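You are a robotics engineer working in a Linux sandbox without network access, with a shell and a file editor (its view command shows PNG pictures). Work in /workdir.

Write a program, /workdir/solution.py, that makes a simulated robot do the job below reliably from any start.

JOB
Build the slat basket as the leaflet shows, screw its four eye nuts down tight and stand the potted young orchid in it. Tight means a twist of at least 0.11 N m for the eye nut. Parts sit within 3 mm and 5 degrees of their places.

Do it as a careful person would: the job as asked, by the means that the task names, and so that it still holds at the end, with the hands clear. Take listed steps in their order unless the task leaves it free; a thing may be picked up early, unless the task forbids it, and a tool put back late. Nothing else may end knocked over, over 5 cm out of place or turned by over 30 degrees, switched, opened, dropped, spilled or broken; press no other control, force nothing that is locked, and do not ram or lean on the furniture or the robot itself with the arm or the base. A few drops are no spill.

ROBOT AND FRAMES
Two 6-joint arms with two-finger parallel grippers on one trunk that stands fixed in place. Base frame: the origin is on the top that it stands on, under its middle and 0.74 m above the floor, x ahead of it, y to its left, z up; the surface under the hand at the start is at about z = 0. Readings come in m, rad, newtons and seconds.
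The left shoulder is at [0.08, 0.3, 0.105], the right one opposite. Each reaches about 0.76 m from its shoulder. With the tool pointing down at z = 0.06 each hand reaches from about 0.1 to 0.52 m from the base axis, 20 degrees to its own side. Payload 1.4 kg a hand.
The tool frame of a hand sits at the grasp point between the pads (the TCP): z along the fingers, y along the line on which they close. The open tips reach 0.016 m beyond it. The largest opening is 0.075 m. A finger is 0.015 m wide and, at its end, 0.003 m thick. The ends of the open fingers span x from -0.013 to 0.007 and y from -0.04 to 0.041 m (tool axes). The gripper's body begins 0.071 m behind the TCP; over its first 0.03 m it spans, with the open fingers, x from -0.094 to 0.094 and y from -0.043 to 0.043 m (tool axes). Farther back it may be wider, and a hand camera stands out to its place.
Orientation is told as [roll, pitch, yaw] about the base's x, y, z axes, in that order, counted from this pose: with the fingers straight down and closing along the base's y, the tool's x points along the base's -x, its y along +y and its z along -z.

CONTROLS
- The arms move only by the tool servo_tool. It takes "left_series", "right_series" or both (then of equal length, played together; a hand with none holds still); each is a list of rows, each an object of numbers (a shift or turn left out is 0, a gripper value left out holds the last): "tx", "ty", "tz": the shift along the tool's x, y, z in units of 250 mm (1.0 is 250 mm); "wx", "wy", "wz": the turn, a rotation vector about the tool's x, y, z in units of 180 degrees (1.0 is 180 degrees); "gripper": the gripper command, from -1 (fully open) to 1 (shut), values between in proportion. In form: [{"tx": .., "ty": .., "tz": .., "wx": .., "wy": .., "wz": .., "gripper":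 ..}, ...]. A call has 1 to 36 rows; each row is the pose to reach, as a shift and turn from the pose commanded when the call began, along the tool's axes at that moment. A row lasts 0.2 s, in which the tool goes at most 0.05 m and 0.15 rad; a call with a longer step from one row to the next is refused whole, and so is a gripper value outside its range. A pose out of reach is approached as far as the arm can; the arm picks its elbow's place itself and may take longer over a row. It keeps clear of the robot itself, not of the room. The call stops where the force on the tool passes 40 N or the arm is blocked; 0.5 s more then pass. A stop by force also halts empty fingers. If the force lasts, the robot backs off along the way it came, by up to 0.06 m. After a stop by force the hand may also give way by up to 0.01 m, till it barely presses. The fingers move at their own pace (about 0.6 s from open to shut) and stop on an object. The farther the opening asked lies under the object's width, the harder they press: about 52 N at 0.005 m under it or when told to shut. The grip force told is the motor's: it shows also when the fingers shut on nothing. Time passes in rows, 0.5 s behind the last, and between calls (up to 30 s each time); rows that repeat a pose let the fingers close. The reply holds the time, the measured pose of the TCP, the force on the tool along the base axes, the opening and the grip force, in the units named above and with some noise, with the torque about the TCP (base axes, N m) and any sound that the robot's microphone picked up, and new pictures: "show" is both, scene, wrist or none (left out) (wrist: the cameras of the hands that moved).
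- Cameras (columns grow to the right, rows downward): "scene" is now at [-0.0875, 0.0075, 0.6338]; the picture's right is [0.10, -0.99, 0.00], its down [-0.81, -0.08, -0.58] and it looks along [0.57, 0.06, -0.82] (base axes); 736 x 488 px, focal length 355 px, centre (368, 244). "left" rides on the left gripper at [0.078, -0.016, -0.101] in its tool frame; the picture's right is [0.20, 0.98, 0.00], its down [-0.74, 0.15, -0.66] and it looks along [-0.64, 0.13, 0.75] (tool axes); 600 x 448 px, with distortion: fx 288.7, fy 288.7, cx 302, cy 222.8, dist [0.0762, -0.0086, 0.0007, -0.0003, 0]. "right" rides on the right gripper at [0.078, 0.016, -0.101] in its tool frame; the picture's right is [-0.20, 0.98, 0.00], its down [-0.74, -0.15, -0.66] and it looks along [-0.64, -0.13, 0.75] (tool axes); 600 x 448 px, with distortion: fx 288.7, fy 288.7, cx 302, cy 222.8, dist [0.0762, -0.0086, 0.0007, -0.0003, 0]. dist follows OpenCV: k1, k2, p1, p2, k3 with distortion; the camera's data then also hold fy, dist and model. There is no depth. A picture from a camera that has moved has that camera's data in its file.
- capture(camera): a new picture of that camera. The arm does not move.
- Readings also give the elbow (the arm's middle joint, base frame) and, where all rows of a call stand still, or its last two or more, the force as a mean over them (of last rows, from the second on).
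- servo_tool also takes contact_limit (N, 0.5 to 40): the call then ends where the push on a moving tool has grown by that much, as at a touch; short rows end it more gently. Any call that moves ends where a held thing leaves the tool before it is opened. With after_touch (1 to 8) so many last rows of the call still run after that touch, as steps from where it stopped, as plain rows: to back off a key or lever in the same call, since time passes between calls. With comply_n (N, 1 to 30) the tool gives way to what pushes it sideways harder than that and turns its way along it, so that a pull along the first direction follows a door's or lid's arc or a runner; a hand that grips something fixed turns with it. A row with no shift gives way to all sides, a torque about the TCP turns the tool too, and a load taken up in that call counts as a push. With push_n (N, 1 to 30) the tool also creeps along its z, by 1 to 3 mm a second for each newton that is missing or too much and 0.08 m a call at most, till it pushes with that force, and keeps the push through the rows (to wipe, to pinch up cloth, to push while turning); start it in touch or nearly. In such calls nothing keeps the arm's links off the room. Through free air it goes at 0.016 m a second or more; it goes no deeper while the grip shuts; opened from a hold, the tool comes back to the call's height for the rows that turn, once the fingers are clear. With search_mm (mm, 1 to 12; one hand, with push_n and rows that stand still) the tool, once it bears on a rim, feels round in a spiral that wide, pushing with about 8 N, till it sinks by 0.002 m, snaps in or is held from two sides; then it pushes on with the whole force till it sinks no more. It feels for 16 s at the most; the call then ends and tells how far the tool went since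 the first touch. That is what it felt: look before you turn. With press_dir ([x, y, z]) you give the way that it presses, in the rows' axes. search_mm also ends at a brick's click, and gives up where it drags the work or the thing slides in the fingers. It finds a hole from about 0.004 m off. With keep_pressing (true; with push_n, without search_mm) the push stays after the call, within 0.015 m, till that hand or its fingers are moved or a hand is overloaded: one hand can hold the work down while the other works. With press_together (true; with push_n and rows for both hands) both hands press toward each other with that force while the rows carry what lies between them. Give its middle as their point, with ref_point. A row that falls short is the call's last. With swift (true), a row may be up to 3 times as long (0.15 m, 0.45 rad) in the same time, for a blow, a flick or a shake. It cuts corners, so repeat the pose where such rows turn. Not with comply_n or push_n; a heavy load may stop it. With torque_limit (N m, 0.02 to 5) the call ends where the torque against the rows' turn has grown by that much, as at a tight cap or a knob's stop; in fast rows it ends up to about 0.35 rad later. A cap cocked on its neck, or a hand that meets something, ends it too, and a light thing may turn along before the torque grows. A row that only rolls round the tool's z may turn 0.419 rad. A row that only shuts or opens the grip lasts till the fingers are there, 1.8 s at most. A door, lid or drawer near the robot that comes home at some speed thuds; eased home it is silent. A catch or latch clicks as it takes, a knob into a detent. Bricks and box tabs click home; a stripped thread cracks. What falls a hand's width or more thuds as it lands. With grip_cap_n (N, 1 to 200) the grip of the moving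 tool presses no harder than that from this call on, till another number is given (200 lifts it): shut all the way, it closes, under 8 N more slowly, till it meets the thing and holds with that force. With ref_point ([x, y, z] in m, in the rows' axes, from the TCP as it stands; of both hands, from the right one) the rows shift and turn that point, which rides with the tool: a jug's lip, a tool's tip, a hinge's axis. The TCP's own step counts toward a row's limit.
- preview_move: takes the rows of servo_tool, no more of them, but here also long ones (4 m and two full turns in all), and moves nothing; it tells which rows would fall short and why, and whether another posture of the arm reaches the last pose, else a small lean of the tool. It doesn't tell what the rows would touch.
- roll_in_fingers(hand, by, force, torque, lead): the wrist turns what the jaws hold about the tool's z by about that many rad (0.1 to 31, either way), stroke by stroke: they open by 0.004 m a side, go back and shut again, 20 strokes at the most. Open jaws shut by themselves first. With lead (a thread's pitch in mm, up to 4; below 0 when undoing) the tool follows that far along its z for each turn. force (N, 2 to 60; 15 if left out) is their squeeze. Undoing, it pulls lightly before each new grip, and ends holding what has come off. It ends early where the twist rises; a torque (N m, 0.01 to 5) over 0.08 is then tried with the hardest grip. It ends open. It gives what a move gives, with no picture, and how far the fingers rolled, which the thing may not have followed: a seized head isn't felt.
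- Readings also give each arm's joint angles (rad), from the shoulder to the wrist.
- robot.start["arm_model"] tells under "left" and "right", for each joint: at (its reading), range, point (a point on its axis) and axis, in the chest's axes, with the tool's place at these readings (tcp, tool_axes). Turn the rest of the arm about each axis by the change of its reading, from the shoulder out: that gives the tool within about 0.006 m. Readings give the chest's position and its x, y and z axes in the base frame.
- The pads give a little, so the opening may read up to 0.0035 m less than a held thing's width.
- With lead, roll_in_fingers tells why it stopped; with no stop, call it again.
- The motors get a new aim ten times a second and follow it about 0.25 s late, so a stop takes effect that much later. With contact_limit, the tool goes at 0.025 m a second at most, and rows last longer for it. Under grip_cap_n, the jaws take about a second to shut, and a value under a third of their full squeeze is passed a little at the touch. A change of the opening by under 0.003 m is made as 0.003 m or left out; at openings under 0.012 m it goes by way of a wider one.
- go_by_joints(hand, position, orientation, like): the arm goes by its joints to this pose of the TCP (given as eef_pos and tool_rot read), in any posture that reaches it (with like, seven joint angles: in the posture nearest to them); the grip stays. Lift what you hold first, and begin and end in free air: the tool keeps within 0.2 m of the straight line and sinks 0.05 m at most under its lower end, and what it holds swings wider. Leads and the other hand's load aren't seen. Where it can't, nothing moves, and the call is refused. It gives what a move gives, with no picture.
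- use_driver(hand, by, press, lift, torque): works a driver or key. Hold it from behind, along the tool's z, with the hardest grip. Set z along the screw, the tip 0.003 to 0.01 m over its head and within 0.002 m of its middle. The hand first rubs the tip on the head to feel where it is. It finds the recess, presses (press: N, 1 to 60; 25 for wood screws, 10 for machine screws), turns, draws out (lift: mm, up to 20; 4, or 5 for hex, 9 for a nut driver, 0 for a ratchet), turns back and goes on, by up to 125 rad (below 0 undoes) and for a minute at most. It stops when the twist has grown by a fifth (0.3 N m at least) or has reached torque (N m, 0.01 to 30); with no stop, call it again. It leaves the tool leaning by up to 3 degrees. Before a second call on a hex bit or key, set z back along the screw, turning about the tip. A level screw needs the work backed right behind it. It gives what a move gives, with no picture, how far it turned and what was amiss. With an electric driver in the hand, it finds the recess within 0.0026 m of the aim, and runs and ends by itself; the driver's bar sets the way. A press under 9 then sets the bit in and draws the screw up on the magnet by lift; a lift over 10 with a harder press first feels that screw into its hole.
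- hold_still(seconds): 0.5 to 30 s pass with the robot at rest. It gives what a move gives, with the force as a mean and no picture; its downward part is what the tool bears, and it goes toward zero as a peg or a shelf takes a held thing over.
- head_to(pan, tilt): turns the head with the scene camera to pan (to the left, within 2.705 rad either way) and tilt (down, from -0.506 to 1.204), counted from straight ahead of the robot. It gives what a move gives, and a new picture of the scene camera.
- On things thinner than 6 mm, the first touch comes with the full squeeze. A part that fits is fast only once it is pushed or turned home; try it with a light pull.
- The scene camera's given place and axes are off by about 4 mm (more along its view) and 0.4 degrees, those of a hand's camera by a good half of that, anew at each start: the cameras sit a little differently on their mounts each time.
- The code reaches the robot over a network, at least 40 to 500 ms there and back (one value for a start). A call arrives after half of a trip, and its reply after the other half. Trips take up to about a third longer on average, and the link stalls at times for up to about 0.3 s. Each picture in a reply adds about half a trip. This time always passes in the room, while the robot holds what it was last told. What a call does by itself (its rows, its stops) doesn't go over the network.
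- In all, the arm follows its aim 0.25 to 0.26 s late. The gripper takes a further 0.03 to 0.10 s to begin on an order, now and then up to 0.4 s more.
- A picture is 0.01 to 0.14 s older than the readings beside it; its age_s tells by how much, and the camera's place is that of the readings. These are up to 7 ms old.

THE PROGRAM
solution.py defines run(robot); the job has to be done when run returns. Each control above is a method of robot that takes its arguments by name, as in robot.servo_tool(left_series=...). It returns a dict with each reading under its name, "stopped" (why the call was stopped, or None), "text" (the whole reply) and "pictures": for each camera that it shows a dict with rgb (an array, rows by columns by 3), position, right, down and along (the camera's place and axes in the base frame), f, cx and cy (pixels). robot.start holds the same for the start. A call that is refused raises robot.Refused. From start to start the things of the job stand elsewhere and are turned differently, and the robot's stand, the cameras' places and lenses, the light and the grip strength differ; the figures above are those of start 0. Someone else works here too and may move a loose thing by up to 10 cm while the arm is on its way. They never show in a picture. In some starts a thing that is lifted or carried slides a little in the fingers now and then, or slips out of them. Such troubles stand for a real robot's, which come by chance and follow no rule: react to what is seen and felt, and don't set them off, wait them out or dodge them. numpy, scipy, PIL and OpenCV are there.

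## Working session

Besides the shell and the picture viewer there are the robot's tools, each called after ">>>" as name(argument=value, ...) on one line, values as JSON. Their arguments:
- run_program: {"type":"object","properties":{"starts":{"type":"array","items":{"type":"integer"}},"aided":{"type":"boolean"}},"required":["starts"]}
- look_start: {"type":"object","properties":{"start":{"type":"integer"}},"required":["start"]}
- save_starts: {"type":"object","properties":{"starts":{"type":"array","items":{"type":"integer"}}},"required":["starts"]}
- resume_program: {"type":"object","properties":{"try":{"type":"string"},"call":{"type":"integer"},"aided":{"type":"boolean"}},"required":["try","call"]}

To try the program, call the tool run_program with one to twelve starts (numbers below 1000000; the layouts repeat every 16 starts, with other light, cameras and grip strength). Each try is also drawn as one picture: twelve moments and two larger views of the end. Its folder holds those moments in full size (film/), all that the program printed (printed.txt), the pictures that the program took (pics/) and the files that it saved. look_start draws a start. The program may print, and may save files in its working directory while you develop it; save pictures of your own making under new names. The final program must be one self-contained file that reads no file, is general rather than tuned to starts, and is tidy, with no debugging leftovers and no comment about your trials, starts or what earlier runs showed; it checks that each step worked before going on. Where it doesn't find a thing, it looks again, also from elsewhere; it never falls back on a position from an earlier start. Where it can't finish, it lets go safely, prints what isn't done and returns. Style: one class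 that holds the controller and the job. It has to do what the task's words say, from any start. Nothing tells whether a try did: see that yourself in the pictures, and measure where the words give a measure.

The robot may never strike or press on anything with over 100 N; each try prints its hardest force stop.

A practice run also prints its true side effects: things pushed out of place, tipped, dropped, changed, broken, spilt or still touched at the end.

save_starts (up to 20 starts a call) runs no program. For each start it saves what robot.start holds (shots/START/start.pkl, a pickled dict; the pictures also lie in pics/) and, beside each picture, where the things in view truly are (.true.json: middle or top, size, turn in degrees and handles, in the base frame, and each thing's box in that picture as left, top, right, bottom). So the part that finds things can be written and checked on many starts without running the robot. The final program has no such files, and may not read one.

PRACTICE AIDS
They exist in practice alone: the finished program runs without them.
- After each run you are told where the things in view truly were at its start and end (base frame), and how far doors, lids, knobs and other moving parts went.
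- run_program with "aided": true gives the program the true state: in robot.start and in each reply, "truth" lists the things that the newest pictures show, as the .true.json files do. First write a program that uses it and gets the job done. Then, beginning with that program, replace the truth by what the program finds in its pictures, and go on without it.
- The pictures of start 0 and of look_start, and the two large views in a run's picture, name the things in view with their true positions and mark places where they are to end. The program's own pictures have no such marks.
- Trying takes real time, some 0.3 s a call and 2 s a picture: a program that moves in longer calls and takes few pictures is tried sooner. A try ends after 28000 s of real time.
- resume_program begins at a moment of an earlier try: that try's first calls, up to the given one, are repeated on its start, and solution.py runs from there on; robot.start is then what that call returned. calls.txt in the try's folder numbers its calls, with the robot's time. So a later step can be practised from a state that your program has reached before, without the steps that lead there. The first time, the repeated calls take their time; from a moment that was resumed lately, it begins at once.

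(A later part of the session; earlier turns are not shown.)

```bash
cd /workdir; cat src/_head.py src/a_geometry.py src/a_kit.py
```

```text
"""Build the slat basket, screw its eye nuts down and stand the orchid in it."""
import itertools
from types import SimpleNamespace

import cv2
import numpy as np
from numpy.linalg import inv, norm
from scipy.optimize import least_squares
from scipy.spatial.transform import Rotation

# The kit, in metres.
LENGTH, WIDTH, LAYER = 0.134, 0.016, 0.015
SPAN, ROD_TOP, FLOOR_TOP, STACK_TOP = 0.104, 0.097, 0.03, 0.09
RODS = np.array([(-1, -1), (-1, 1), (1, 1), (1, -1)]) * SPAN / 2
COLLAR, COLLAR_HEIGHT = 0.0173, 0.0083
EYE_HEIGHT, EYE_RADIUS, EYE_WIRE = 0.0226, 0.01055, 0.00245
POT_FOOT, POT_MOUTH, POT_RIM, POT_HEIGHT, ORCHID_HEIGHT = 0.0219, 0.0246, 0.0269, 0.072, 0.12
NOTHING, PALE, DARK, BRASS, GREEN, ANY = range(6)

EYE = np.eye(3)
UP = EYE[2]
DOWN = np.diag([-1.0, 1.0, -1.0])  # the tool pointing down and closing along y
BALL = np.array(list(itertools.product((-0.7, 0.7), repeat=3)) + [*EYE, *-EYE])
SKIN = 0.0002  # shapes hide what lies this far inside their surface
EDGE_NOISE = 0.6  # pixels
SURE, LIKELY = 1.6, 1.3  # the least merit, out of 2, of a part that is found anew, and of what is expected

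# Maps of the table top, seen from above.
CELL = 0.004
GRID = np.stack(np.meshgrid(np.arange(-0.3, 0.9, CELL), np.arange(-0.9, 0.9, CELL), [0.0], indexing='ij'), -1)[:, :, 0]
MARGINS = {0.003: 60, 0.01: 7, 0.024: 1}  # the cost of coming this close to something

# The hands, in the tool's frame: what they hide from their camera, and what they may bump with.
HANDS = ('left', 'right')
WIDEST, TIP = 0.075, 0.0165
FINGER = np.array([(0.006, 0, TIP), (0.006, 0.003, TIP), (-0.003, 0, TIP), (-0.003, 0.003, TIP),
                   (0.007, 0.006, -0.012), (-0.03, 0, -0.014), (0.007, 0.025, -0.05), (0.007, 0.025, -0.075),
                   (0.007, 0, -0.075), (-0.07, 0, -0.055), (-0.07, 0.025, -0.06), (-0.07, 0, -0.075)])
RAIL = np.array(list(itertools.product((-0.08, 0.007), (-0.05, 0.05), (-0.062, -0.1))))
FINGER_EDGES = np.vstack([np.linspace((-0.008, 0.002, TIP), (-0.096, 0.012, -0.0527), 7),
                          np.linspace((0.008, 0.002, TIP), (0.008, 0.02, -0.0527), 4)])
PALM = np.array([*itertools.product((-0.096, -0.045, 0.01), (-0.05, 0, 0.05), (-0.066,)),
                 *itertools.product((0.07, 0.1015), (-0.03, 0, 0.03), (-0.1085,)),
                 (0.04, 0, -0.1), (0.115, 0, -0.135), (-0.096, 0, -0.11), (-0.096, 0, -0.18), (0.01, 0, -0.18)])
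PARKED = np.array([0, -0.5, 1.25, 0.9, 0, 0])

# How far an arm may be from its readings: joint zeros, sag, camera mount (standard deviations),
# and the play of its joints from one pose to the next.
ERROR_SIZES = np.r_[[0.02] * 3, [0.04] * 3, [0.03] * 4, [0.004] * 3, [0.0016] * 3]
PLAY = np.array([0.0025, 0.001, 0.001, 0.002, 0.002, 0.002])

BLOCKED = 45  # a cost from which on something is hit
DETOUR = 6  # the cost of setting a part down on the way to grip it anew
PATIENCE = 14  # so many steps in a row may bring the job no further
STIFFNESS = 4000  # N for each m that the aim lies beyond what the tool touches, at most
PUSH = 26  # N with which a hand bears on a nut
SEATED, TIGHT = 0.13, 0.2  # twists in N m as read: from which a nut is down, and up to which it is turned on


class Setback(Exception):
    """A step went wrong; the program looks round anew and tries again."""
# ---------------------------------------------------------------- poses

def turn(vector):
    """Rotation matrix (or a stack of them) of a rotation vector."""
    return Rotation.from_rotvec(vector).as_matrix()


def rotvec(matrix):
    return Rotation.from_matrix(matrix).as_rotvec()


def about(axis, angle):
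    """Rotation about the x, y or z axis (0, 1, 2); the angle may be an array."""
    angle = np.asarray(angle, float)
    i, j = (axis + 1) % 3, (axis + 2) % 3
    matrix = np.zeros(angle.shape + (3, 3))
    matrix[..., axis, axis] = 1
    matrix[..., i, i] = matrix[..., j, j] = np.cos(angle)
    matrix[..., j, i] = np.sin(angle)
    matrix[..., i, j] = -np.sin(angle)
    return matrix


def frame(rotation=EYE, origin=(0, 0, 0)):
    """4 x 4 pose (or a stack of them)."""
    rotation, origin = np.asarray(rotation, float), np.asarray(origin, float)
    pose = np.zeros(np.broadcast_shapes(rotation.shape[:-2], origin.shape[:-1]) + (4, 4))
    pose[..., :3, :3], pose[..., :3, 3], pose[..., 3, 3] = rotation, origin, 1
    return pose


def flat(x, y, yaw=0.0, z=0.0):
    """Level pose; the arguments may be arrays."""
    return frame(about(2, yaw), np.stack(np.broadcast_arrays(x, y, z), axis=-1))


def grounded(pose):
    """The level pose on the table under this one."""
    return flat(*pose[:2, 3], yaw_of(pose))


def yaw_of(pose):
    return np.arctan2(pose[1, 0], pose[0, 0])


def wrap(angle, period=2 * np.pi):
    return (angle + period / 2) % period - period / 2


def unit(vectors):
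    return vectors / np.maximum(norm(vectors, axis=-1, keepdims=True), 1e-12)


def place(pose, points):
    """Points given in a frame, in the frame's parent."""
    return np.asarray(points) @ np.swapaxes(pose[..., :3, :3], -1, -2) + (
        pose[..., None, :3, 3] if pose.ndim > 2 else pose[:3, 3])


def nudge(pose, step):
    """The pose turned about its own origin by step[:3] and shifted by step[3:] (base axes)."""
    step = np.asarray(step, float)
    return frame(turn(step[..., :3]) @ pose[:3, :3], pose[:3, 3] + step[..., 3:])


def offset(pose, target):
    """The step that nudges the pose onto the target."""
    return np.r_[rotvec(target[:3, :3] @ pose[:3, :3].T), target[:3, 3] - pose[:3, 3]]


def raised(pose, height):
    return flat(0, 0, 0, height) @ pose


def apart(first, second):
    """Distance along the table between two poses."""
    return norm(first[..., :2, 3] - second[..., :2, 3], axis=-1)


def spread(tilt, yaw, side, height):
    """Covariance of a step, from its standard deviations."""
    return np.diag(np.square([tilt, tilt, yaw, side, side, height]))


# ---------------------------------------------------------------- arms

def arm_geometry(start, hand):
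    """Link vectors and joint ranges of an arm, with the same signs for both arms."""
    model = start['arm_model'][hand]
    used = [0, 1, 3, 4, 5, 6]
    axes = np.array(model['axis'])[used]
    sign = np.sign([axes[0, 2], 1, 1, 1, axes[4, 0], axes[5, 2]])
    zero = np.array([0, 0, 0, 0, np.pi / 2, 0])
    at = (np.array(model['at'])[used] - zero) * sign
    limits = np.sort((np.array(model['range'])[used] - zero[:, None]) * sign[:, None], axis=1)
    chest = np.array(start['chest position'])
    points = np.array(model['point'])[used] + chest
    wrist = points[5] + axes[5] * np.dot(points[4] - points[5], axes[5])
    base = points[0] * [1, 1, 0]
    chain = (np.array([points[1], points[2], points[3], wrist]) - base) @ about(2, at[0])
    pitch = np.cumsum(at[1:4])
    links = [chain[0]] + [(chain[i + 1] - chain[i]) @ about(1, pitch[i]) for i in range(3)]
    tool = np.array(model['tool_axes']) @ (np.array(model['tcp']) + chest - wrist)
    return SimpleNamespace(foot=base, base=base, links=np.array(links) * [1, 0, 1], tool=tool, ranges=limits, limits=limits)


def forward(arm, angles):
    """Tool pose and the places of shoulder, elbow, forearm's end and wrist."""
    angles = np.asarray(angles, float)
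    swing = about(2, angles[..., 0])
    pitch = np.cumsum(angles[..., 1:4], axis=-1)
    points = [arm.base + swing @ arm.links[0]]
    for i in range(3):
        points.append(points[-1] + swing @ about(1, pitch[..., i]) @ arm.links[i + 1])
    rotation = (swing @ about(1, pitch[..., 2] - np.pi) @ about(0, angles[..., 4])
                @ about(2, angles[..., 5]) @ DOWN)
    return frame(rotation, points[-1] + rotation @ arm.tool), np.stack(points, axis=-2)


def inverse(arm, pose):
    """Joint angles (elbow up) and their least distance from a limit; below 0 out of reach."""
    rotation = pose[..., :3, :3]
    wrist = pose[..., :3, 3] - rotation @ arm.tool - arm.base
    swing = np.arctan2(wrist[..., 1], wrist[..., 0])
    rest = about(2, -swing) @ rotation @ DOWN
    lean = -np.arcsin(np.clip(rest[..., 1, 2], -1, 1))
    roll = np.arctan2(rest[..., 1, 0], rest[..., 1, 1])
    pitch = np.arctan2(rest[..., 0, 2], rest[..., 2, 2]) + np.pi
    shoulder, upper, fore, last = arm.links[:, 0] + 1j * arm.links[:, 2]
    span = np.hypot(wrist[..., 0], wrist[..., 1]) + 1j * wrist[..., 2] - shoulder - last * np.exp(-1j * pitch)
    cosine = (abs(span) ** 2 - abs(upper) ** 2 - abs(fore) ** 2) / (2 * abs(upper) * abs(fore))
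    bend = np.arccos(np.clip(cosine, -1, 1))
    elbow = wrap(bend + np.angle(fore / upper) - np.pi / 2) + np.pi / 2
    lift = -np.angle(span / (upper + fore * np.exp(-1j * elbow)))
    angles = np.stack([swing, lift, elbow, wrap(pitch - lift - elbow), lean, roll], axis=-1)
    margin = np.minimum(angles - arm.limits[:, 0], arm.limits[:, 1] - angles).min(axis=-1)
    return angles, np.where(abs(cosine) < 0.95, margin, -1.0)


def true_angles(arm, angles, errors):
    """Where the joints are when the motors read these angles: zero errors and sag under weight."""
    tool, points = forward(arm, angles)
    hand = tool[..., :3, 3] - tool[..., :3, :3] @ arm.tool * 0.7
    outward = about(2, angles[..., 0])[..., :, 0]
    levers = np.einsum('...ij,...j->...i', hand[..., None, :] - points[..., :3, :], outward)
    true = angles + errors[:6]
    true[..., 1:4] += errors[6:9] * (levers - [0.3, 0.25, 0.0])
    true[..., 4] -= errors[9] * np.sin(angles[..., 4])
    return true


def camera_pose(arm, angles, errors):
    mount = nudge(arm.mount, errors[10:16])
    return forward(arm, true_angles(arm, angles, errors))[0] @ mount


# ---------------------------------------------------------------- shapes

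def solid(boxes=(), drums=(), hoops=(), circles=()):
    """A shape of boxes (middle, half size, colour), upright drums (x, y, bottom, top, radius, colour)
    and hoops in the x-z plane (height, radius, wire radius, colour). Level circles (x, y, z, radius,
    facing up or down, with a wall or painted) mark its round edges."""
    shape = SimpleNamespace(boxes=[(np.array(c, float), np.array(h, float), k) for c, h, k in boxes],
                            drums=list(drums), beads=[], pieces=[])
    edges, wires = [np.zeros((0, 12))], [np.zeros((0, 7))]
    for middle, half, _ in shape.boxes:
        steps = [np.linspace(-size, size, 2 + int(size / 0.015)) for size in half]
        shape.pieces.append(middle + list(itertools.product(*steps)))
        for a in range(3):
            b, c = (a + 1) % 3, (a + 2) % 3
            along = np.linspace(-1, 1, max(3, round(half[a] / 0.003))) * (half[a] - 0.003)
            for first, second in itertools.product((EYE[b], -EYE[b]), (EYE[c], -EYE[c])):
                points = middle + (first + second) * half + along[:, None] * EYE[a]
                edges.append(np.c_[points, np.tile(np.r_[EYE[a], first, second], (len(along), 1))])
    for x, y, z, radius, face, wall in circles:
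        ring = about(2, np.linspace(0, 2 * np.pi, 12 + int(radius / 0.0006), endpoint=False))
        edges.append(np.c_[[x, y, z] + radius * ring[:, :, 0], ring[:, :, 1],
                           np.tile(face * UP, (len(ring), 1)), ring[:, :, 0] * wall])
    octagon = about(2, np.arange(8) * np.pi / 4)[:, :, 0]
    for x, y, low, high, radius, colour in drums:
        shape.pieces.append(np.vstack([[x, y, z] + radius * octagon for z in (low, high)]))
        if colour != ANY:
            heights = np.linspace(low + 0.001, high - 0.001, max(4, round((high - low) / 0.003)))
            wires.append([[x, y, z, 0, 0, 1, radius] for z in heights])
    for height, radius, wire, colour in hoops:
        ring = about(1, np.linspace(0, 2 * np.pi, 40, endpoint=False))
        centres = height * UP + radius * ring[:, :, 0]
        wires.append(np.c_[centres, ring[:, :, 2], np.full(len(ring), wire)])
        shape.beads.append((centres, wire, colour))
        shape.pieces.append(np.vstack([(centres + wire * (ring[:, :, 0] + side * EYE[1]))[::5] for side in (-1, 1)]))
    shape.edges, shape.wires = np.vstack(edges), np.vstack(wires)
    return shape


def cast(shape, eye, points):
    """For the rays from the eye through the points: how far each gets (1 at its point), and the
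    colour that it meets."""
    rays = points - eye
    rays = np.where(abs(rays) < 1e-9, 1e-9, rays)
    reach, colours = np.full(len(rays), np.inf), np.full(len(rays), NOTHING)

    def meet(enter, leave, colour):
        nearer = (enter < leave) & (enter > 0) & (enter < reach)
        reach[nearer], colours[nearer] = enter[nearer], colour

    for middle, half, colour in shape.boxes:
        ends = np.array([middle - half + SKIN - eye, middle + half - SKIN - eye])[:, None] / rays
        meet(ends.min(0).max(1), ends.max(0).min(1), colour)
    for x, y, low, high, radius, colour in shape.drums:
        to_axis, square = np.array([x, y]) - eye[:2], (rays[:, :2] ** 2).sum(1)
        nearest = rays[:, :2] @ to_axis / square
        half = np.sqrt(np.maximum(nearest ** 2 - (to_axis @ to_axis - (radius - SKIN) ** 2) / square, 0))
        ends = np.array([[low + SKIN - eye[2]], [high - SKIN - eye[2]]]) / rays[:, 2]
        meet(np.maximum(nearest - half, ends.min(0)), np.minimum(nearest + half, ends.max(0)), colour)
    for centres, radius, colour in shape.beads:
        square = (rays ** 2).sum(1)[:, None]
        nearest = rays @ (centres - eye).T / square
        half = nearest ** 2 - (((centres - eye) ** 2).sum(1) - (radius - SKIN) ** 2) / square
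        meet(np.where(half > 0, nearest - np.sqrt(abs(half)), np.inf).min(1), np.inf, colour)
    return reach, colours


def outline(shape, eye):
    """Points and tangents of the edges and contours that can be seen from the eye."""
    points, tangents, first, second = np.split(shape.edges, 4, axis=1)
    sight = unit(eye - points)
    facing = np.array([(sight * first).sum(1), (sight * second).sum(1)])
    least = np.where(second.any(1), facing.min(0), facing[0] - 0.15)
    keep = (facing.max(0) > 0) & ((least > 0.15) | (least < 0) & second.any(1))
    centres, along, radius = shape.wires[:, :3], shape.wires[:, 3:6], shape.wires[:, 6:]
    across = np.cross(along, eye - centres)
    aside = radius / np.maximum(norm(across, axis=1, keepdims=True), radius)
    side, toward = unit(across) * np.sqrt(1 - aside ** 2), np.cross(unit(across), along) * aside
    points = np.vstack([points[keep], centres + radius * (toward + side), centres + radius * (toward - side)])
    tangents = np.vstack([tangents[keep], along, along])
    seen = cast(shape, eye, points)[0] > 0.998
    return points[seen], tangents[seen]
# ---------------------------------------------------------------- the kit

def slat_shape(colour):
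    holes = [(side * SPAN / 2, 0, face * LAYER / 2, 0.003, face, 0) for side in (-1, 1) for face in (-1, 1)]
    return solid([((0, 0, 0), (LENGTH / 2, WIDTH / 2, LAYER / 2), colour)], circles=holes)


def layer_colour(layer):
    return PALE if layer % 2 else DARK


def layer_kind(layer):
    return 'pale slat' if layer % 2 else 'dark slat'


def seat_pose(layer, side):
    """Where a slat belongs, in the floor's frame; layer 0 lies on the floor's boards."""
    z = FLOOR_TOP + (layer + 0.5) * LAYER
    return flat(0, side * SPAN / 2, 0, z) if layer % 2 else flat(side * SPAN / 2, 0, np.pi / 2, z)


def basket_shape(seats=(), nuts=()):
    """The floor with its rods, with slats in the given seats and nuts on the given rods."""
    half = np.array([LENGTH, WIDTH, LAYER]) / 2
    boxes = [((0, i * SPAN / 4, FLOOR_TOP - LAYER / 2), half, PALE) for i in range(-2, 3)]
    for layer, side in [(-2, -1), (-2, 1), *seats]:
        boxes.append((seat_pose(layer, side)[:3, 3], half if layer % 2 else half[[1, 0, 2]], layer_colour(layer)))
    drums = [(x, y, FLOOR_TOP, ROD_TOP - 0.002, 0.0024, BRASS) for x, y in RODS]
    eye, top = EYE_RADIUS + EYE_WIRE, STACK_TOP + COLLAR_HEIGHT
    for x, y in RODS[list(nuts)]:
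        drums += [(x, y, STACK_TOP, top, COLLAR / 2, BRASS), (x, y, top, STACK_TOP + EYE_HEIGHT + eye, eye, ANY)]
    return solid(boxes, drums)


def ways_in(kind, seats, nuts):
    """The ways in which the next part of a kind can go into a basket that has these seats and rods
    filled: for each the place it fills, and poses (in the floor's frame) that it has to pass."""
    if kind == 'orchid':
        return [(None, flat(0, 0, yaw, [FLOOR_TOP, 0.135])) for yaw in np.arange(0, 2 * np.pi, np.pi / 12)]
    if kind == 'nut':
        return [(rod, flat(*RODS[rod], yaw - np.linspace(0, np.pi + 0.4, 5), [ROD_TOP + 0.008] + 4 * [ROD_TOP]))
                for rod in range(4) if rod not in nuts for yaw in np.arange(0, 2 * np.pi, np.pi / 12)]
    empty = [seat for seat in itertools.product(range(4), (-1, 1)) if seat not in seats and layer_kind(seat[0]) == kind]
    return [(seat, flat(0, 0, 0, [0, ROD_TOP + 0.017 - seat_pose(*seat)[2, 3]]) @ seat_pose(*seat) @ flat(0, 0, flip))
            for seat in empty if seat[0] == empty[0][0] for flip in (0, np.pi)]


def nut_shape():
    return solid(drums=[(0, 0, 0, COLLAR_HEIGHT, COLLAR / 2, BRASS)], hoops=[(EYE_HEIGHT, EYE_RADIUS, EYE_WIRE, BRASS)],
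                 circles=[(0, 0, 0, COLLAR / 2, -1, 1), (0, 0, COLLAR_HEIGHT, COLLAR / 2, 1, 1), (0, 0, 0, 0.0037, -1, 0)])


def pot_shape():
    """A tapered pot, in slices, with a plant of no particular look on top."""
    wall = [(0, 0, z, z + 0.006, POT_FOOT + 0.054 * (z + 0.003), DARK) for z in np.arange(10) * 0.006]
    top = [(0, 0, 0.06, POT_HEIGHT, POT_RIM, DARK), (0, 0, 0.06, POT_HEIGHT + 0.0001, POT_MOUTH, ANY),
           (0, 0, POT_HEIGHT, ORCHID_HEIGHT, 0.018, ANY)]
    pot = solid(drums=wall + top, circles=[(0, 0, 0, POT_FOOT + 0.0002, -1, 1), (0, 0, POT_HEIGHT, POT_MOUTH, 1, 0)])
    pot.pieces = [*pot.pieces[:-1:5], pot.pieces[-1] * [1.9, 1.9, 1.04]]  # with room for its leaves and flowers
    return pot


def grips(at, yaws, tilts, leans=(0,), pad=lambda tilt: (0, 0, TIP), corner=0.0):
    """Tool poses that put a point of the pads at a point of a thing, each with how awkward it is.
    A tilt (degrees) is about the closing line and lowers the camera; a lean is about the tool's x.
    With a corner, they keep the fingers' lowest corner at that point's height."""
    poses, costs = [], []
    for yaw, tilt, lean in itertools.product(np.radians(yaws), np.radians(tilts), np.radians(leans)):
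        rotation = about(2, yaw) @ about(1, -tilt) @ about(0, lean) @ DOWN
        lift = corner * (abs(np.sin(tilt)) + 2.5 * abs(np.sin(lean)))
        poses.append(frame(rotation, at + lift * UP - rotation @ pad(tilt)))
        costs.append(0.3 * abs(tilt) + 3 * abs(lean))
    return np.array(poses), np.array(costs)


def joined(*grip_sets, extra=0):
    """Sets of grips as one, at an extra cost."""
    poses, costs = map(np.concatenate, zip(*grip_sets))
    return poses, costs + extra


def gripped(form, held):
    """How a thing sits in the tool's frame once the fingers have shut on it: midway between them,
    and square to them if it has flat faces."""
    rotation = held[:3, :3]
    if form.square:
        face = rotation[:, abs(rotation[1]).argmax()]
        rotation = turn(np.cross(face * np.sign(face[1]), EYE[1])) @ rotation
    return frame(rotation, place(held, form.middle) * [1, 0, 1] - rotation @ form.middle)


def make_form(kind, shape, rest, grip_sets, **traits):
    """A way in which a part rests on the table. Its foot is the level frame under it; rest and
    grips are given in that frame. Only the first set of grips is fit for the part's next step."""
    poses, costs = joined(*grip_sets)
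    traits = {'becomes': None, 'square': True, 'touch': False, 'middle': (0, 0, 0), 'squeeze': 200, 'berth': 0,
              'favour': 0, **traits}
    form = SimpleNamespace(kind=kind, shape=shape, rest=rest, grips=inv(rest) @ poses, costs=costs,
                           fit=np.arange(len(poses)) < len(grip_sets[0][0]), **traits)
    form.holds = np.array([gripped(form, inv(grip)) for grip in form.grips])
    return form


def slat_forms(kind, colour):
    """A slat with its holes upright, and one on its side, which is let go tipped past its corner."""
    def across(tilts, leans, along=0.0):
        return grips((along, 0, 0.0025), (0, 180), tilts, leans, corner=0.008)

    traits = dict(colour=colour, opening=0.036, width=WIDTH, hovers=(0.035,), period=np.pi,
                  play=(0.002, 0.03, 0.01, 0.003, 0.001, 0.002), patch=(LENGTH / 2, WIDTH / 2), level=0.01)
    by_an_end = joined(*(across((-25, 0, 20, 42), (0, -15, 15), along) for along in (-0.042, 0.042)), extra=2)
    awkward = joined(across((-25, 30, 42), (0, -8, 8, -15, 15)), by_an_end)
    level = make_form(kind, slat_shape(colour), flat(0, 0, 0, LAYER / 2),
                      [across((0, 10, 20), (0, -8, 8, -15, 15)), awkward], **traits)
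    tipped = frame(about(0, np.radians([35, 145])), (0, 0, 0.0115))
    on_side = make_form(kind, level.shape, frame(about(0, np.pi / 2), (0, 0, WIDTH / 2)),
                        [across((0, 10, 20), (0, -8, 8)), awkward], release=tipped, becomes=level, **traits)
    return [level, on_side]


def nut_forms():
    """A standing nut is gripped by the faces of its eye. One that lies, with its eye flat or on edge, is
    gripped with the hand tilted, so that it can be set down upright, or nearly so and left to settle."""
    def by_edges(yaws, tilts):
        return grips((0, -0.0042, 0.005), yaws, tilts, pad=lambda tilt: (0.005 * np.clip(tilt / 0.6, -1, 1), 0, 0.0135))

    def by_faces(rest, depth, yaws, tilts, leans=(0,)):
        return grips(place(rest, EYE_HEIGHT * UP), yaws, tilts, leans, lambda tilt: (0, 0, depth))

    traits = dict(colour=BRASS, middle=EYE_HEIGHT * UP, patch=(0.009, 0.009))
    faces = dict(opening=0.03, width=2 * EYE_WIRE, hovers=(0.035,), level=0.015, **traits)
    rest = np.eye(4)
    standing = make_form('nut', nut_shape(), rest,
                         [by_faces(rest, 0.007, (0, 180), (0,)), by_faces(rest, 0.007, (0, 180), (-20, 20, 35)),
                          joined(by_faces(rest, 0.009, (0, 180), (-20, 0, 20, 35), (-15, 15)), extra=3)],
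                         period=np.pi, play=(0.003, 0.005, 0.006, 0.0015, 0.0012, 0.0015), **faces)
    rest, nearly = frame(about(0, np.radians(103)), (0, 0, 0.006)) @ flat(0, 0, 0, -0.0183), np.radians(17)
    lying = make_form('nut', standing.shape, rest,
                      [joined(by_edges((90,), (47,)), by_edges((-90,), (-33,))), by_edges((90, -90), (-30, -15, 0, 15, 30)),
                       joined(by_edges((60, 120, -60, -120), (-30, -15, 0, 15, 30, 45)), extra=1.5)],
                      opening=0.045, width=2 * (EYE_RADIUS + EYE_WIRE), hovers=(0.03,), period=2 * np.pi, level=0.007,
                      play=(0.02, 0.02, 0.02, 0.0015, 0.001, 0.0015), square=False, touch=True, favour=0.03,
                      becomes=standing, release=frame(about(0, [nearly]), (0, 0, COLLAR / 2 * np.sin(nearly))), **traits)
    rest = frame(about(1, np.radians(77)), (0, 0, 0.0124)) @ flat(0, 0, 0, -0.0183)
    on_edge = make_form('nut', standing.shape, rest,
                        [joined(by_faces(rest, 0.01, (180,), (42,)), by_faces(rest, 0.01, (0,), (-27,))),
                         by_faces(rest, 0.01, (0, 180), (-15, 0, 15, 30)),
                         joined(by_faces(rest, 0.01, (0, 180), (-15, 0, 15, 30), (-15, 15)), extra=3)],
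                        period=2 * np.pi, play=(0.003, 0.02, 0.006, 0.0015, 0.0012, 0.0015), becomes=standing,
                        release=np.eye(4)[None], **faces)
    return [standing, lying, on_edge]


def pot_forms():
    def by_rim(tilts):
        return grips((0, 0, 0.066), range(0, 360, 15), tilts, pad=lambda tilt: (-0.003, 0, 0.003))

    return [make_form('orchid', pot_shape(), np.eye(4), [by_rim((18, 28)), by_rim((-15, 0, 40))], colour=DARK,
                      opening=WIDEST, width=2 * POT_RIM, hovers=(0.08, 0.03), period=0, square=False, level=0.03,
                      middle=(0, 0, 0.066), play=(0.015, 0.03, 0.001, 0.003, 0.001, 0.002),
                      patch=(0.016, 0.016), squeeze=30, berth=0.17)]


FORMS = {'orchid': pot_forms(), 'dark slat': slat_forms('dark slat', DARK),
         'pale slat': slat_forms('pale slat', PALE), 'nut': nut_forms()}
COUNTS = {'orchid': 1, 'dark slat': 4, 'pale slat': 4, 'nut': 4}
BUILT = basket_shape(list(itertools.product(range(4), (-1, 1))), range(4))
FLOOR = make_form('floor', basket_shape(), np.eye(4), [grips((0, 0, 0.019), (0, 180), (0, 10, 20, 30), (0, -6, 6), corner=0.008)],
                  colour=PALE, opening=0.022, width=WIDTH, hovers=(0.09, 0.022), period=np.pi, level=FLOOR_TOP,
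                  middle=(0, 0, 0.0225), play=(0.01, 0.03, 0.005, 0.003, 0.001, 0.002), patch=(LENGTH / 2, LENGTH / 2))
```

```bash
cd /workdir; cat src/b_vision.py
```

```text
# ---------------------------------------------------------------- pictures

def picture_pose(picture):
    axes = np.array([picture['right'], picture['down'], picture['along']]).T
    return frame(Rotation.from_matrix(axes).as_matrix(), picture['position'])


def make_view(picture, pose):
    """A picture prepared for matching, with the camera's pose and lens."""
    rgb = np.asarray(picture['rgb'], np.float32)
    return SimpleNamespace(
        pose=pose, focal=np.array([picture['f'], picture.get('fy', picture['f'])]),
        centre=np.array([picture['cx'], picture['cy']]), lens=np.array(picture.get('dist', np.zeros(5)), float),
        rgb=rgb, tones=cv2.GaussianBlur(16 * np.sqrt(rgb), (0, 0), 0.7), colours=colour_maps(rgb),
        open=np.ones(rgb.shape[:2], np.uint8), hand=None)


def colour_maps(rgb):
    """For each part colour, how well each pixel matches it (0 to 1), judged against the green top."""
    logs = np.log(cv2.GaussianBlur(rgb, (0, 0), 0.8) + 6)
    red, yellow = logs[..., 0] - logs[..., 1], logs[..., 1] - logs[..., 2]
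    top = (red < np.percentile(red, 25)) & (logs[..., 1] > 3.3)
    if top.any():
        red, yellow = red - np.median(red[top]), yellow - np.median(yellow[top])

    def above(values, limit, softness):
        return np.clip((values - limit) / softness + 0.5, 0, 1)

    warm = above(red + 0.6 * yellow, 0.27, 0.1)
    brass = above(yellow - 0.5 * red, 0.25, 0.12) * above(red, 0.1, 0.1)
    ruddy = above(red - yellow, 0.21, 0.1)
    maps = {NOTHING: 1 - warm, PALE: warm * (1 - ruddy) * (1 - brass), DARK: warm * ruddy, BRASS: brass,
            GREEN: above(-abs(red + 0.02), -0.1, 0.04) * above(-abs(yellow), -0.2, 0.08),
            ANY: above(red + 0.6 * yellow, 0.3, 0.55)}
    return np.stack([maps[k] for k in range(len(maps))]).astype(np.float32)


def project(view, points):
    """Pixels of points given in the base frame; far outside the picture where they are out of view."""
    local = (points - view.pose[:3, 3]) @ view.pose[:3, :3]
    depth = np.maximum(local[..., 2], 1e-3)
    x, y = np.clip(local[..., 0] / depth, -2, 2), np.clip(local[..., 1] / depth, -2, 2)
    k1, k2, p1, p2, k3 = view.lens
    r2 = np.minimum(x * x + y * y, 3)
    gain = 1 + r2 * (k1 + r2 * (k2 + r2 * k3))
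    bent = np.stack([x * gain + 2 * p1 * x * y + p2 * (r2 + 2 * x * x),
                     y * gain + p1 * (r2 + 2 * y * y) + 2 * p2 * x * y], axis=-1)
    return bent * view.focal + view.centre


def sample(image, pixels):
    if not pixels.size:
        return np.zeros(pixels.shape[:-1] + image.shape[2:], image.dtype)
    pixels = pixels.astype(np.float32)
    grid = pixels if pixels.ndim == 3 else pixels[:, None]
    values = cv2.remap(image, grid, None, cv2.INTER_LINEAR, borderMode=cv2.BORDER_CONSTANT)
    return values if pixels.ndim == 3 else values[:, 0]


def cover(view, points, margin):
    """Mark the picture as hidden behind the convex body with these corners."""
    points = points[(points - view.pose[:3, 3]) @ view.pose[:3, 2] > 0.005]
    if len(points):
        hull = cv2.convexHull(np.round(project(view, points)).astype(np.int32))
        cv2.fillConvexPoly(view.open, hull, 0)
        cv2.polylines(view.open, [hull], True, 0, 2 * margin + 1)


def hide(view, things):
    """Mark the picture as hidden behind these things."""
    for thing in things:
        for piece in thing.shape.pieces:
            cover(view, place(thing.pose, piece), 1)


def in_sight(view, points, others=()):
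    """Which points lie in the picture and are hidden neither by the robot nor by the other things."""
    pixels = project(view, points)
    height, width = view.open.shape
    seen = (pixels > 4).all(1) & (pixels < [width - 5, height - 5]).all(1) & (points[:, 2] > -0.02)
    seen &= sample(view.open, pixels) > 0
    for shape, pose in others:
        back = inv(pose)
        eye, local = place(back, view.pose[:3, 3]), place(back, points)
        for shift in 0.0015 * np.vstack([view.pose[:3, :2].T, -view.pose[:3, :2].T]) @ pose[:3, :3]:
            seen &= cast(shape, eye, local + shift)[0] > 1
    return seen


def probes(view, shape, pose, others=()):
    """Points (in the shape's frame) just either side of its edges, with the colour due there."""
    eye = place(inv(pose), view.pose[:3, 3])
    points, tangents = outline(shape, eye)
    reach = np.maximum(0.0018, 1.6 * norm(points - eye, axis=1, keepdims=True) / view.focal[0])
    side = unit(np.cross(tangents, points - eye)) * reach
    points = np.vstack([points + side, points - side])
    points = points[in_sight(view, place(pose, points), others)]
    colours = cast(shape, eye, points)[1]
    for other, where in others:
        behind = cast(other, place(inv(where), view.pose[:3, 3]), place(inv(where) @ pose, points))[1]
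        colours = np.where(colours == NOTHING, behind, colours)
    return points[colours != ANY], colours[colours != ANY]


def colour_match(view, points, colours, poses):
    """For each pose, the mean over the due colours of how well the picture shows them."""
    pixels = project(view, place(poses, points))
    seen = sample(view.open, pixels)
    kinds = [k for k in np.unique(colours) if (colours == k).sum() > 3]
    weights = np.sqrt([(colours == k).sum() for k in kinds])
    scores = [np.where(seen[:, colours == k], sample(view.colours[k], pixels[:, colours == k]), 0.4).mean(1)
              for k in kinds]
    return weights @ np.array(scores) / weights.sum() if kinds else np.zeros(len(poses))


def rough_poses(view, shape, guess, covariance, others, rng):
    """A few poses near the guess at which the shape's colours match the picture best."""
    points, colours = probes(view, shape, guess, others)
    if len(points) < 20:
        return []
    few = rng.permutation(len(points))[:300]
    points, colours = points[few], colours[few]
    root = np.linalg.cholesky(covariance)

    def merit(draws):
        return colour_match(view, points, colours, nudge(guess, draws @ root.T)) - 0.002 * (draws ** 2).sum(1)

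    draws = 1.3 * rng.normal(size=(1200, 6))
    draws = draws[np.argsort(-merit(draws))[:60]]
    spots = project(view, place(nudge(guess, draws @ root.T), points[:20]))
    found, left = [], np.ones(len(draws), bool)
    while left.any() and len(found) < 3:
        best = np.argmax(left)
        left &= norm(spots - spots[best], axis=2).mean(1) > 6
        draw = draws[best]
        for size in (0.5, 0.3, 0.2, 0.1):
            near = draw + size * rng.normal(size=(120, 6)) * (np.arange(120) > 0)[:, None]
            draw = near[np.argmax(merit(near))]
        found.append(nudge(guess, root @ draw))
    return found


def find_edges(view, pixels, normals, radius):
    """Along each normal, the distance to the clearest colour step nearby and its strength."""
    steps = np.arange(-radius - 1, radius + 1.01, 0.5)
    line = pixels[:, None] + steps[None, :, None] * normals[:, None]
    along = (normals[:, ::-1] * [-1, 1])[:, None]
    profile = sum(sample(view.tones, line + k * along) for k in (-1, 0, 1)) / 3
    slope, steps = norm(profile[:, 2:] - profile[:, :-2], axis=2), steps[1:-1]
    peaks = (slope[:, 1:-1] >= slope[:, :-2]) & (slope[:, 1:-1] >= slope[:, 2:])
    merit = peaks * np.sqrt(slope[:, 1:-1]) * np.exp(-0.5 * (steps[1:-1] / radius) ** 2)
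    rows, best = np.arange(len(pixels)), merit.argmax(1) + 1
    before, at, after = slope[rows, best - 1], slope[rows, best], slope[rows, best + 1]
    fine = 0.25 * (before - after) / np.minimum(before - 2 * at + after, -1e-6)
    return steps[best] + np.clip(fine, -0.5, 0.5), at * peaks.any(1)


def refine(view, shape, pose, guess, covariance, others=(), radii=(5, 4, 3, 2, 2, 1.5, 1.5)):
    """Pull the shape's edges onto those of the picture, starting from the pose."""
    prior = inv(covariance)
    for radius in radii:
        points, tangents = outline(shape, place(inv(pose), view.pose[:3, 3]))
        points, tangents = place(pose, points), tangents @ pose[:3, :3].T
        seen = in_sight(view, points, others) & ((points[:, 2] > 0.004) | (not shape.boxes))
        if seen.sum() < 15:
            return None
        points, tangents = points[seen], tangents[seen]
        pixels = project(view, points)
        slopes = np.stack([project(view, points + 1e-5 * axis) - pixels for axis in EYE], axis=2) / 1e-5
        normals = unit(np.einsum('nij,nj->ni', slopes, tangents)[:, ::-1] * [1, -1])
        gaps, strength = find_edges(view, pixels, normals, radius)
        push = np.einsum('ni,nij->nj', normals, slopes)
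        rows = np.c_[np.cross(points - pose[:3, 3], push), push]
        trust = np.clip((strength - 1.5) / 6, 0, 1) / EDGE_NOISE ** 2
        step = np.zeros(6)
        for scale in (radius / 2, radius / 3, radius / 4):
            weights = trust / (1 + ((gaps - rows @ step) / scale) ** 2)
            information = rows.T @ (rows * weights[:, None])
            step = np.linalg.solve(information + prior, rows.T @ (weights * gaps) - prior @ offset(guess, pose))
        pose = nudge(pose, step)
    shift = offset(guess, pose)
    on_edge = (abs(gaps - rows @ step) < 0.7) & (strength > 2.5)
    colour = colour_match(view, *probes(view, shape, pose, others), pose[None])[0]
    return SimpleNamespace(pose=pose, information=information, count=len(points), edges=on_edge.mean(),
                           colour=colour, surprise=shift @ prior @ shift)


def locate(view, shape, guess, covariance, others=()):
    """The best fit of the shape near the guess, or None if the picture doesn't show it there."""
    def worth(fit):
        return merit(fit) - 0.002 * fit.surprise

    def fits_from(starts):
        return list(filter(None, (refine(each, shape, start, guess, covariance, others) for start in starts for each in views)))

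    views = [view]
    if shape.beads:  # the glint on a brass ring hardly shows in blue
        views.append(SimpleNamespace(**{**vars(view), 'tones': view.tones * np.float32([0.35, 0.35, 1.7])}))
    fits = fits_from([guess, *rough_poses(view, shape, guess, covariance, others, np.random.default_rng(0))])
    best = max(fits, key=worth, default=None)
    if best and best.edges < 0.9 and len(shape.boxes) == 1:  # little but its holes holds a slat lengthwise
        fits += fits_from(best.pose @ flat(np.array([-9, -6, -3, 3, 6, 9]) / 1000, 0))
    return max((fit for fit in fits if fit.edges > 0.5 and fit.colour > 0.5 and fit.surprise < 60), key=worth, default=None)


# ---------------------------------------------------------------- the table from above

def from_above(view, images, level, hidden):
    """Pictures laid out over the grid at a height, with a stand-in value where the view is blocked."""
    pixels = project(view, GRID + level * UP)
    seen = sample(view.open, pixels) > 0
    return [np.where(seen, sample(image, pixels), np.float32(hidden)) for image in images]


def cells(points):
    """Rows and columns of the grid under these points."""
    index = np.rint((points[..., :2] - GRID[0, 0, :2]) / CELL).astype(int)
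    return np.clip(index[..., 0], 0, GRID.shape[0] - 1), np.clip(index[..., 1], 0, GRID.shape[1] - 1)


def disc(radius):
    return cv2.getStructuringElement(cv2.MORPH_ELLIPSE, (2 * round(radius / CELL) + 1,) * 2)


def distances(free):
    """How far each cell is from the nearest one that isn't free."""
    return CELL * cv2.distanceTransform(free.astype(np.uint8), cv2.DIST_L2, 5)


def stamp(heights, points):
    """Raise a height map to the top of a convex body."""
    mask = np.zeros(heights.shape, np.uint8)
    cv2.fillConvexPoly(mask, cv2.convexHull(np.stack(cells(points)[::-1], axis=1).astype(np.int32)), 1)
    np.maximum(heights, mask * np.float32(points[:, 2].max()), out=heights)


def closeness(points, field):
    """For each set of points, the cost of how far it reaches into the field's margins."""
    under = cells(points)
    return sum(cost * np.clip((heights[under] - points[..., 2] - 0.003).max(-1) / 0.004, 0, 1)
               for cost, heights in zip(MARGINS.values(), field))


def screened(points, eyes, heights):
    """Whether the lines of sight between points and eyes pass under a height map."""
    along = (points + share * (eyes - points) for share in np.linspace(0.25, 1, 14) ** 2)
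    return np.any([heights[cells(spots)] > spots[..., 2] for spots in along], axis=0)


def sightings(view, half, colour, level, within, count):
    """Feet, the likeliest first, at which a patch of this half size shows in the colour with the
    green top round it."""
    inner, outer = from_above(view, view.colours[[colour, GREEN]], level, 0)
    spots = GRID[within & (cv2.blur(inner, (3, 3)) > 0.2)]
    spots = spots[np.random.default_rng(0).permutation(len(spots))[:2500]]
    inner = np.maximum(inner, from_above(view, [0 * view.colours[colour]], level, 0.4)[0])
    lattice = np.array(list(itertools.product(*(np.linspace(-1, 1, 3 + int(size / 0.012)) for size in half), [0])))
    core = lattice * [*half, 0] * 0.8
    rim = lattice[abs(lattice).max(1) == 1] * np.add([*half, 0], 0.016)
    yaws = np.arange(0, np.pi, np.pi / 36) if max(half) > 0.03 else np.zeros(1)
    scores = np.array([sum(weight * image[cells(spots[:, None] + points @ about(2, yaw).T)].mean(1)
                           for weight, image, points in ((1, inner, core), (0.5, outer, rim))) for yaw in yaws])
    best, feet = scores.max(0), []
    while len(feet) < count and best.max(initial=0) > 0.6:
        foot = flat(*spots[best.argmax(), :2], yaws[scores[:, best.argmax()].argmax()])
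        best[(abs(place(inv(foot), spots)[:, :2]) < np.add(half, 0.016)).all(1)] = 0
        feet.append(foot)
    return feet


def silhouette_match(view, shape, pose):
    """How well a small shape's silhouette matches the picture nearby, and its pose where it does so best."""
    eye, step, back = view.pose[:3, 3], 0.0015, inv(pose)
    middle = place(pose, np.vstack(shape.pieces).mean(0))
    across = unit(np.cross(middle - eye, view.pose[:3, 1]))
    axes = np.array([across, unit(np.cross(middle - eye, across))]) * step
    screen = middle + np.stack(np.mgrid[-26:27, -26:27], axis=-1) @ axes
    pixels = project(view, screen)
    image = sample(view.colours[ANY], pixels) * sample(view.open, pixels)
    window = screen[8:-8, 8:-8]
    filled = np.isfinite(cast(shape, place(back, eye), place(back, window.reshape(-1, 3)))[0])
    blur = 1.1 * norm(middle - eye) / view.focal[0] / step
    template = cv2.GaussianBlur(filled.reshape(window.shape[:2]).astype(np.float32), (0, 0), blur)
    scores = cv2.matchTemplate(image, template, cv2.TM_CCOEFF_NORMED)
    ray = middle + np.subtract(np.unravel_index(scores.argmax(), scores.shape), 8) @ axes - eye
    return scores.max(), frame(EYE, eye + ray * (middle - eye)[2] / ray[2] - middle) @ pose


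def holes_show(view, pose):
    """How much darker than the wood the darkest spot near the ends of a slat's upper face is; None if hidden."""
    ends = [place(pose, np.outer(side * np.linspace(0.036, 0.062, 27), EYE[0])) + LAYER / 2 * UP for side in (-1, 1)]
    light = [sample(view.rgb.sum(2), project(view, end)) + 10 for end in ends if in_sight(view, end).mean() > 0.8]
    return max((1 - np.percentile(line[line > 10], 5) / np.median(line) for line in light), default=None)


def merit(fit):
    return fit.edges + fit.colour


def identify(view, forms, foot):
    """The part that the picture shows near this foot, in which of its forms and just where; or None."""
    if forms[0].kind == 'nut':
        found = [(*silhouette_match(view, form.shape, foot @ flat(0, 0, yaw) @ form.rest), form)
                 for form in forms for yaw in np.arange(0, form.period, np.pi / 18)]
        match, pose, form = max(found, key=lambda entry: entry[0] + entry[2].favour)
        score = 2 * match
    else:
        fit = locate(view, forms[0].shape, foot @ forms[0].rest, spread(0.01, 0.06, 0.006, 0.001))
        if not fit or fit.colour < 0.75:
            return None
        score, form, pose = merit(fit), forms[0], fit.pose
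    return SimpleNamespace(form=form, shape=form.shape, pose=grounded(pose @ inv(form.rest)) @ form.rest, merit=score)


def fixtures(view):
    """Heights of what else stands on the table, and of the walls: whatever isn't seen to be green
    top, as high as it could be for all that the view shows."""
    green = from_above(view, [view.colours[GREEN]], 0, 0)[0] > 0.5
    _, labels, stats, _ = cv2.connectedComponentsWithStats(cv2.erode(green.astype(np.uint8), disc(0.008)))
    large = (labels > 0) & (stats[labels, cv2.CC_STAT_AREA] > 0.01 / CELL ** 2)
    if not large.any():
        raise Setback('the table top is not in view')
    room = np.zeros(green.shape, np.float32)
    stamp(room, np.vstack([GRID[large], GRID[large] - EYE[0]]) + UP)
    room = cv2.dilate(room, disc(0.008)) > 0
    taken = (from_above(view, [view.colours[GREEN]], 0, 1)[0] < 0.5) & room & (GRID[..., 0] > 0.1)
    taken = cv2.morphologyEx(taken.astype(np.uint8), cv2.MORPH_OPEN, disc(0.008)) > 0
    heights, standing = np.zeros(green.shape, np.float32), taken
    for level in np.arange(0.01, 0.3, 0.01):
        heights[standing] = level
        standing = standing & (from_above(view, [view.colours[GREEN]], level, 0)[0] < 0.5)
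    return np.where(room, np.minimum(heights, 0.03 + 2.5 * distances(taken)), np.float32(1))
```

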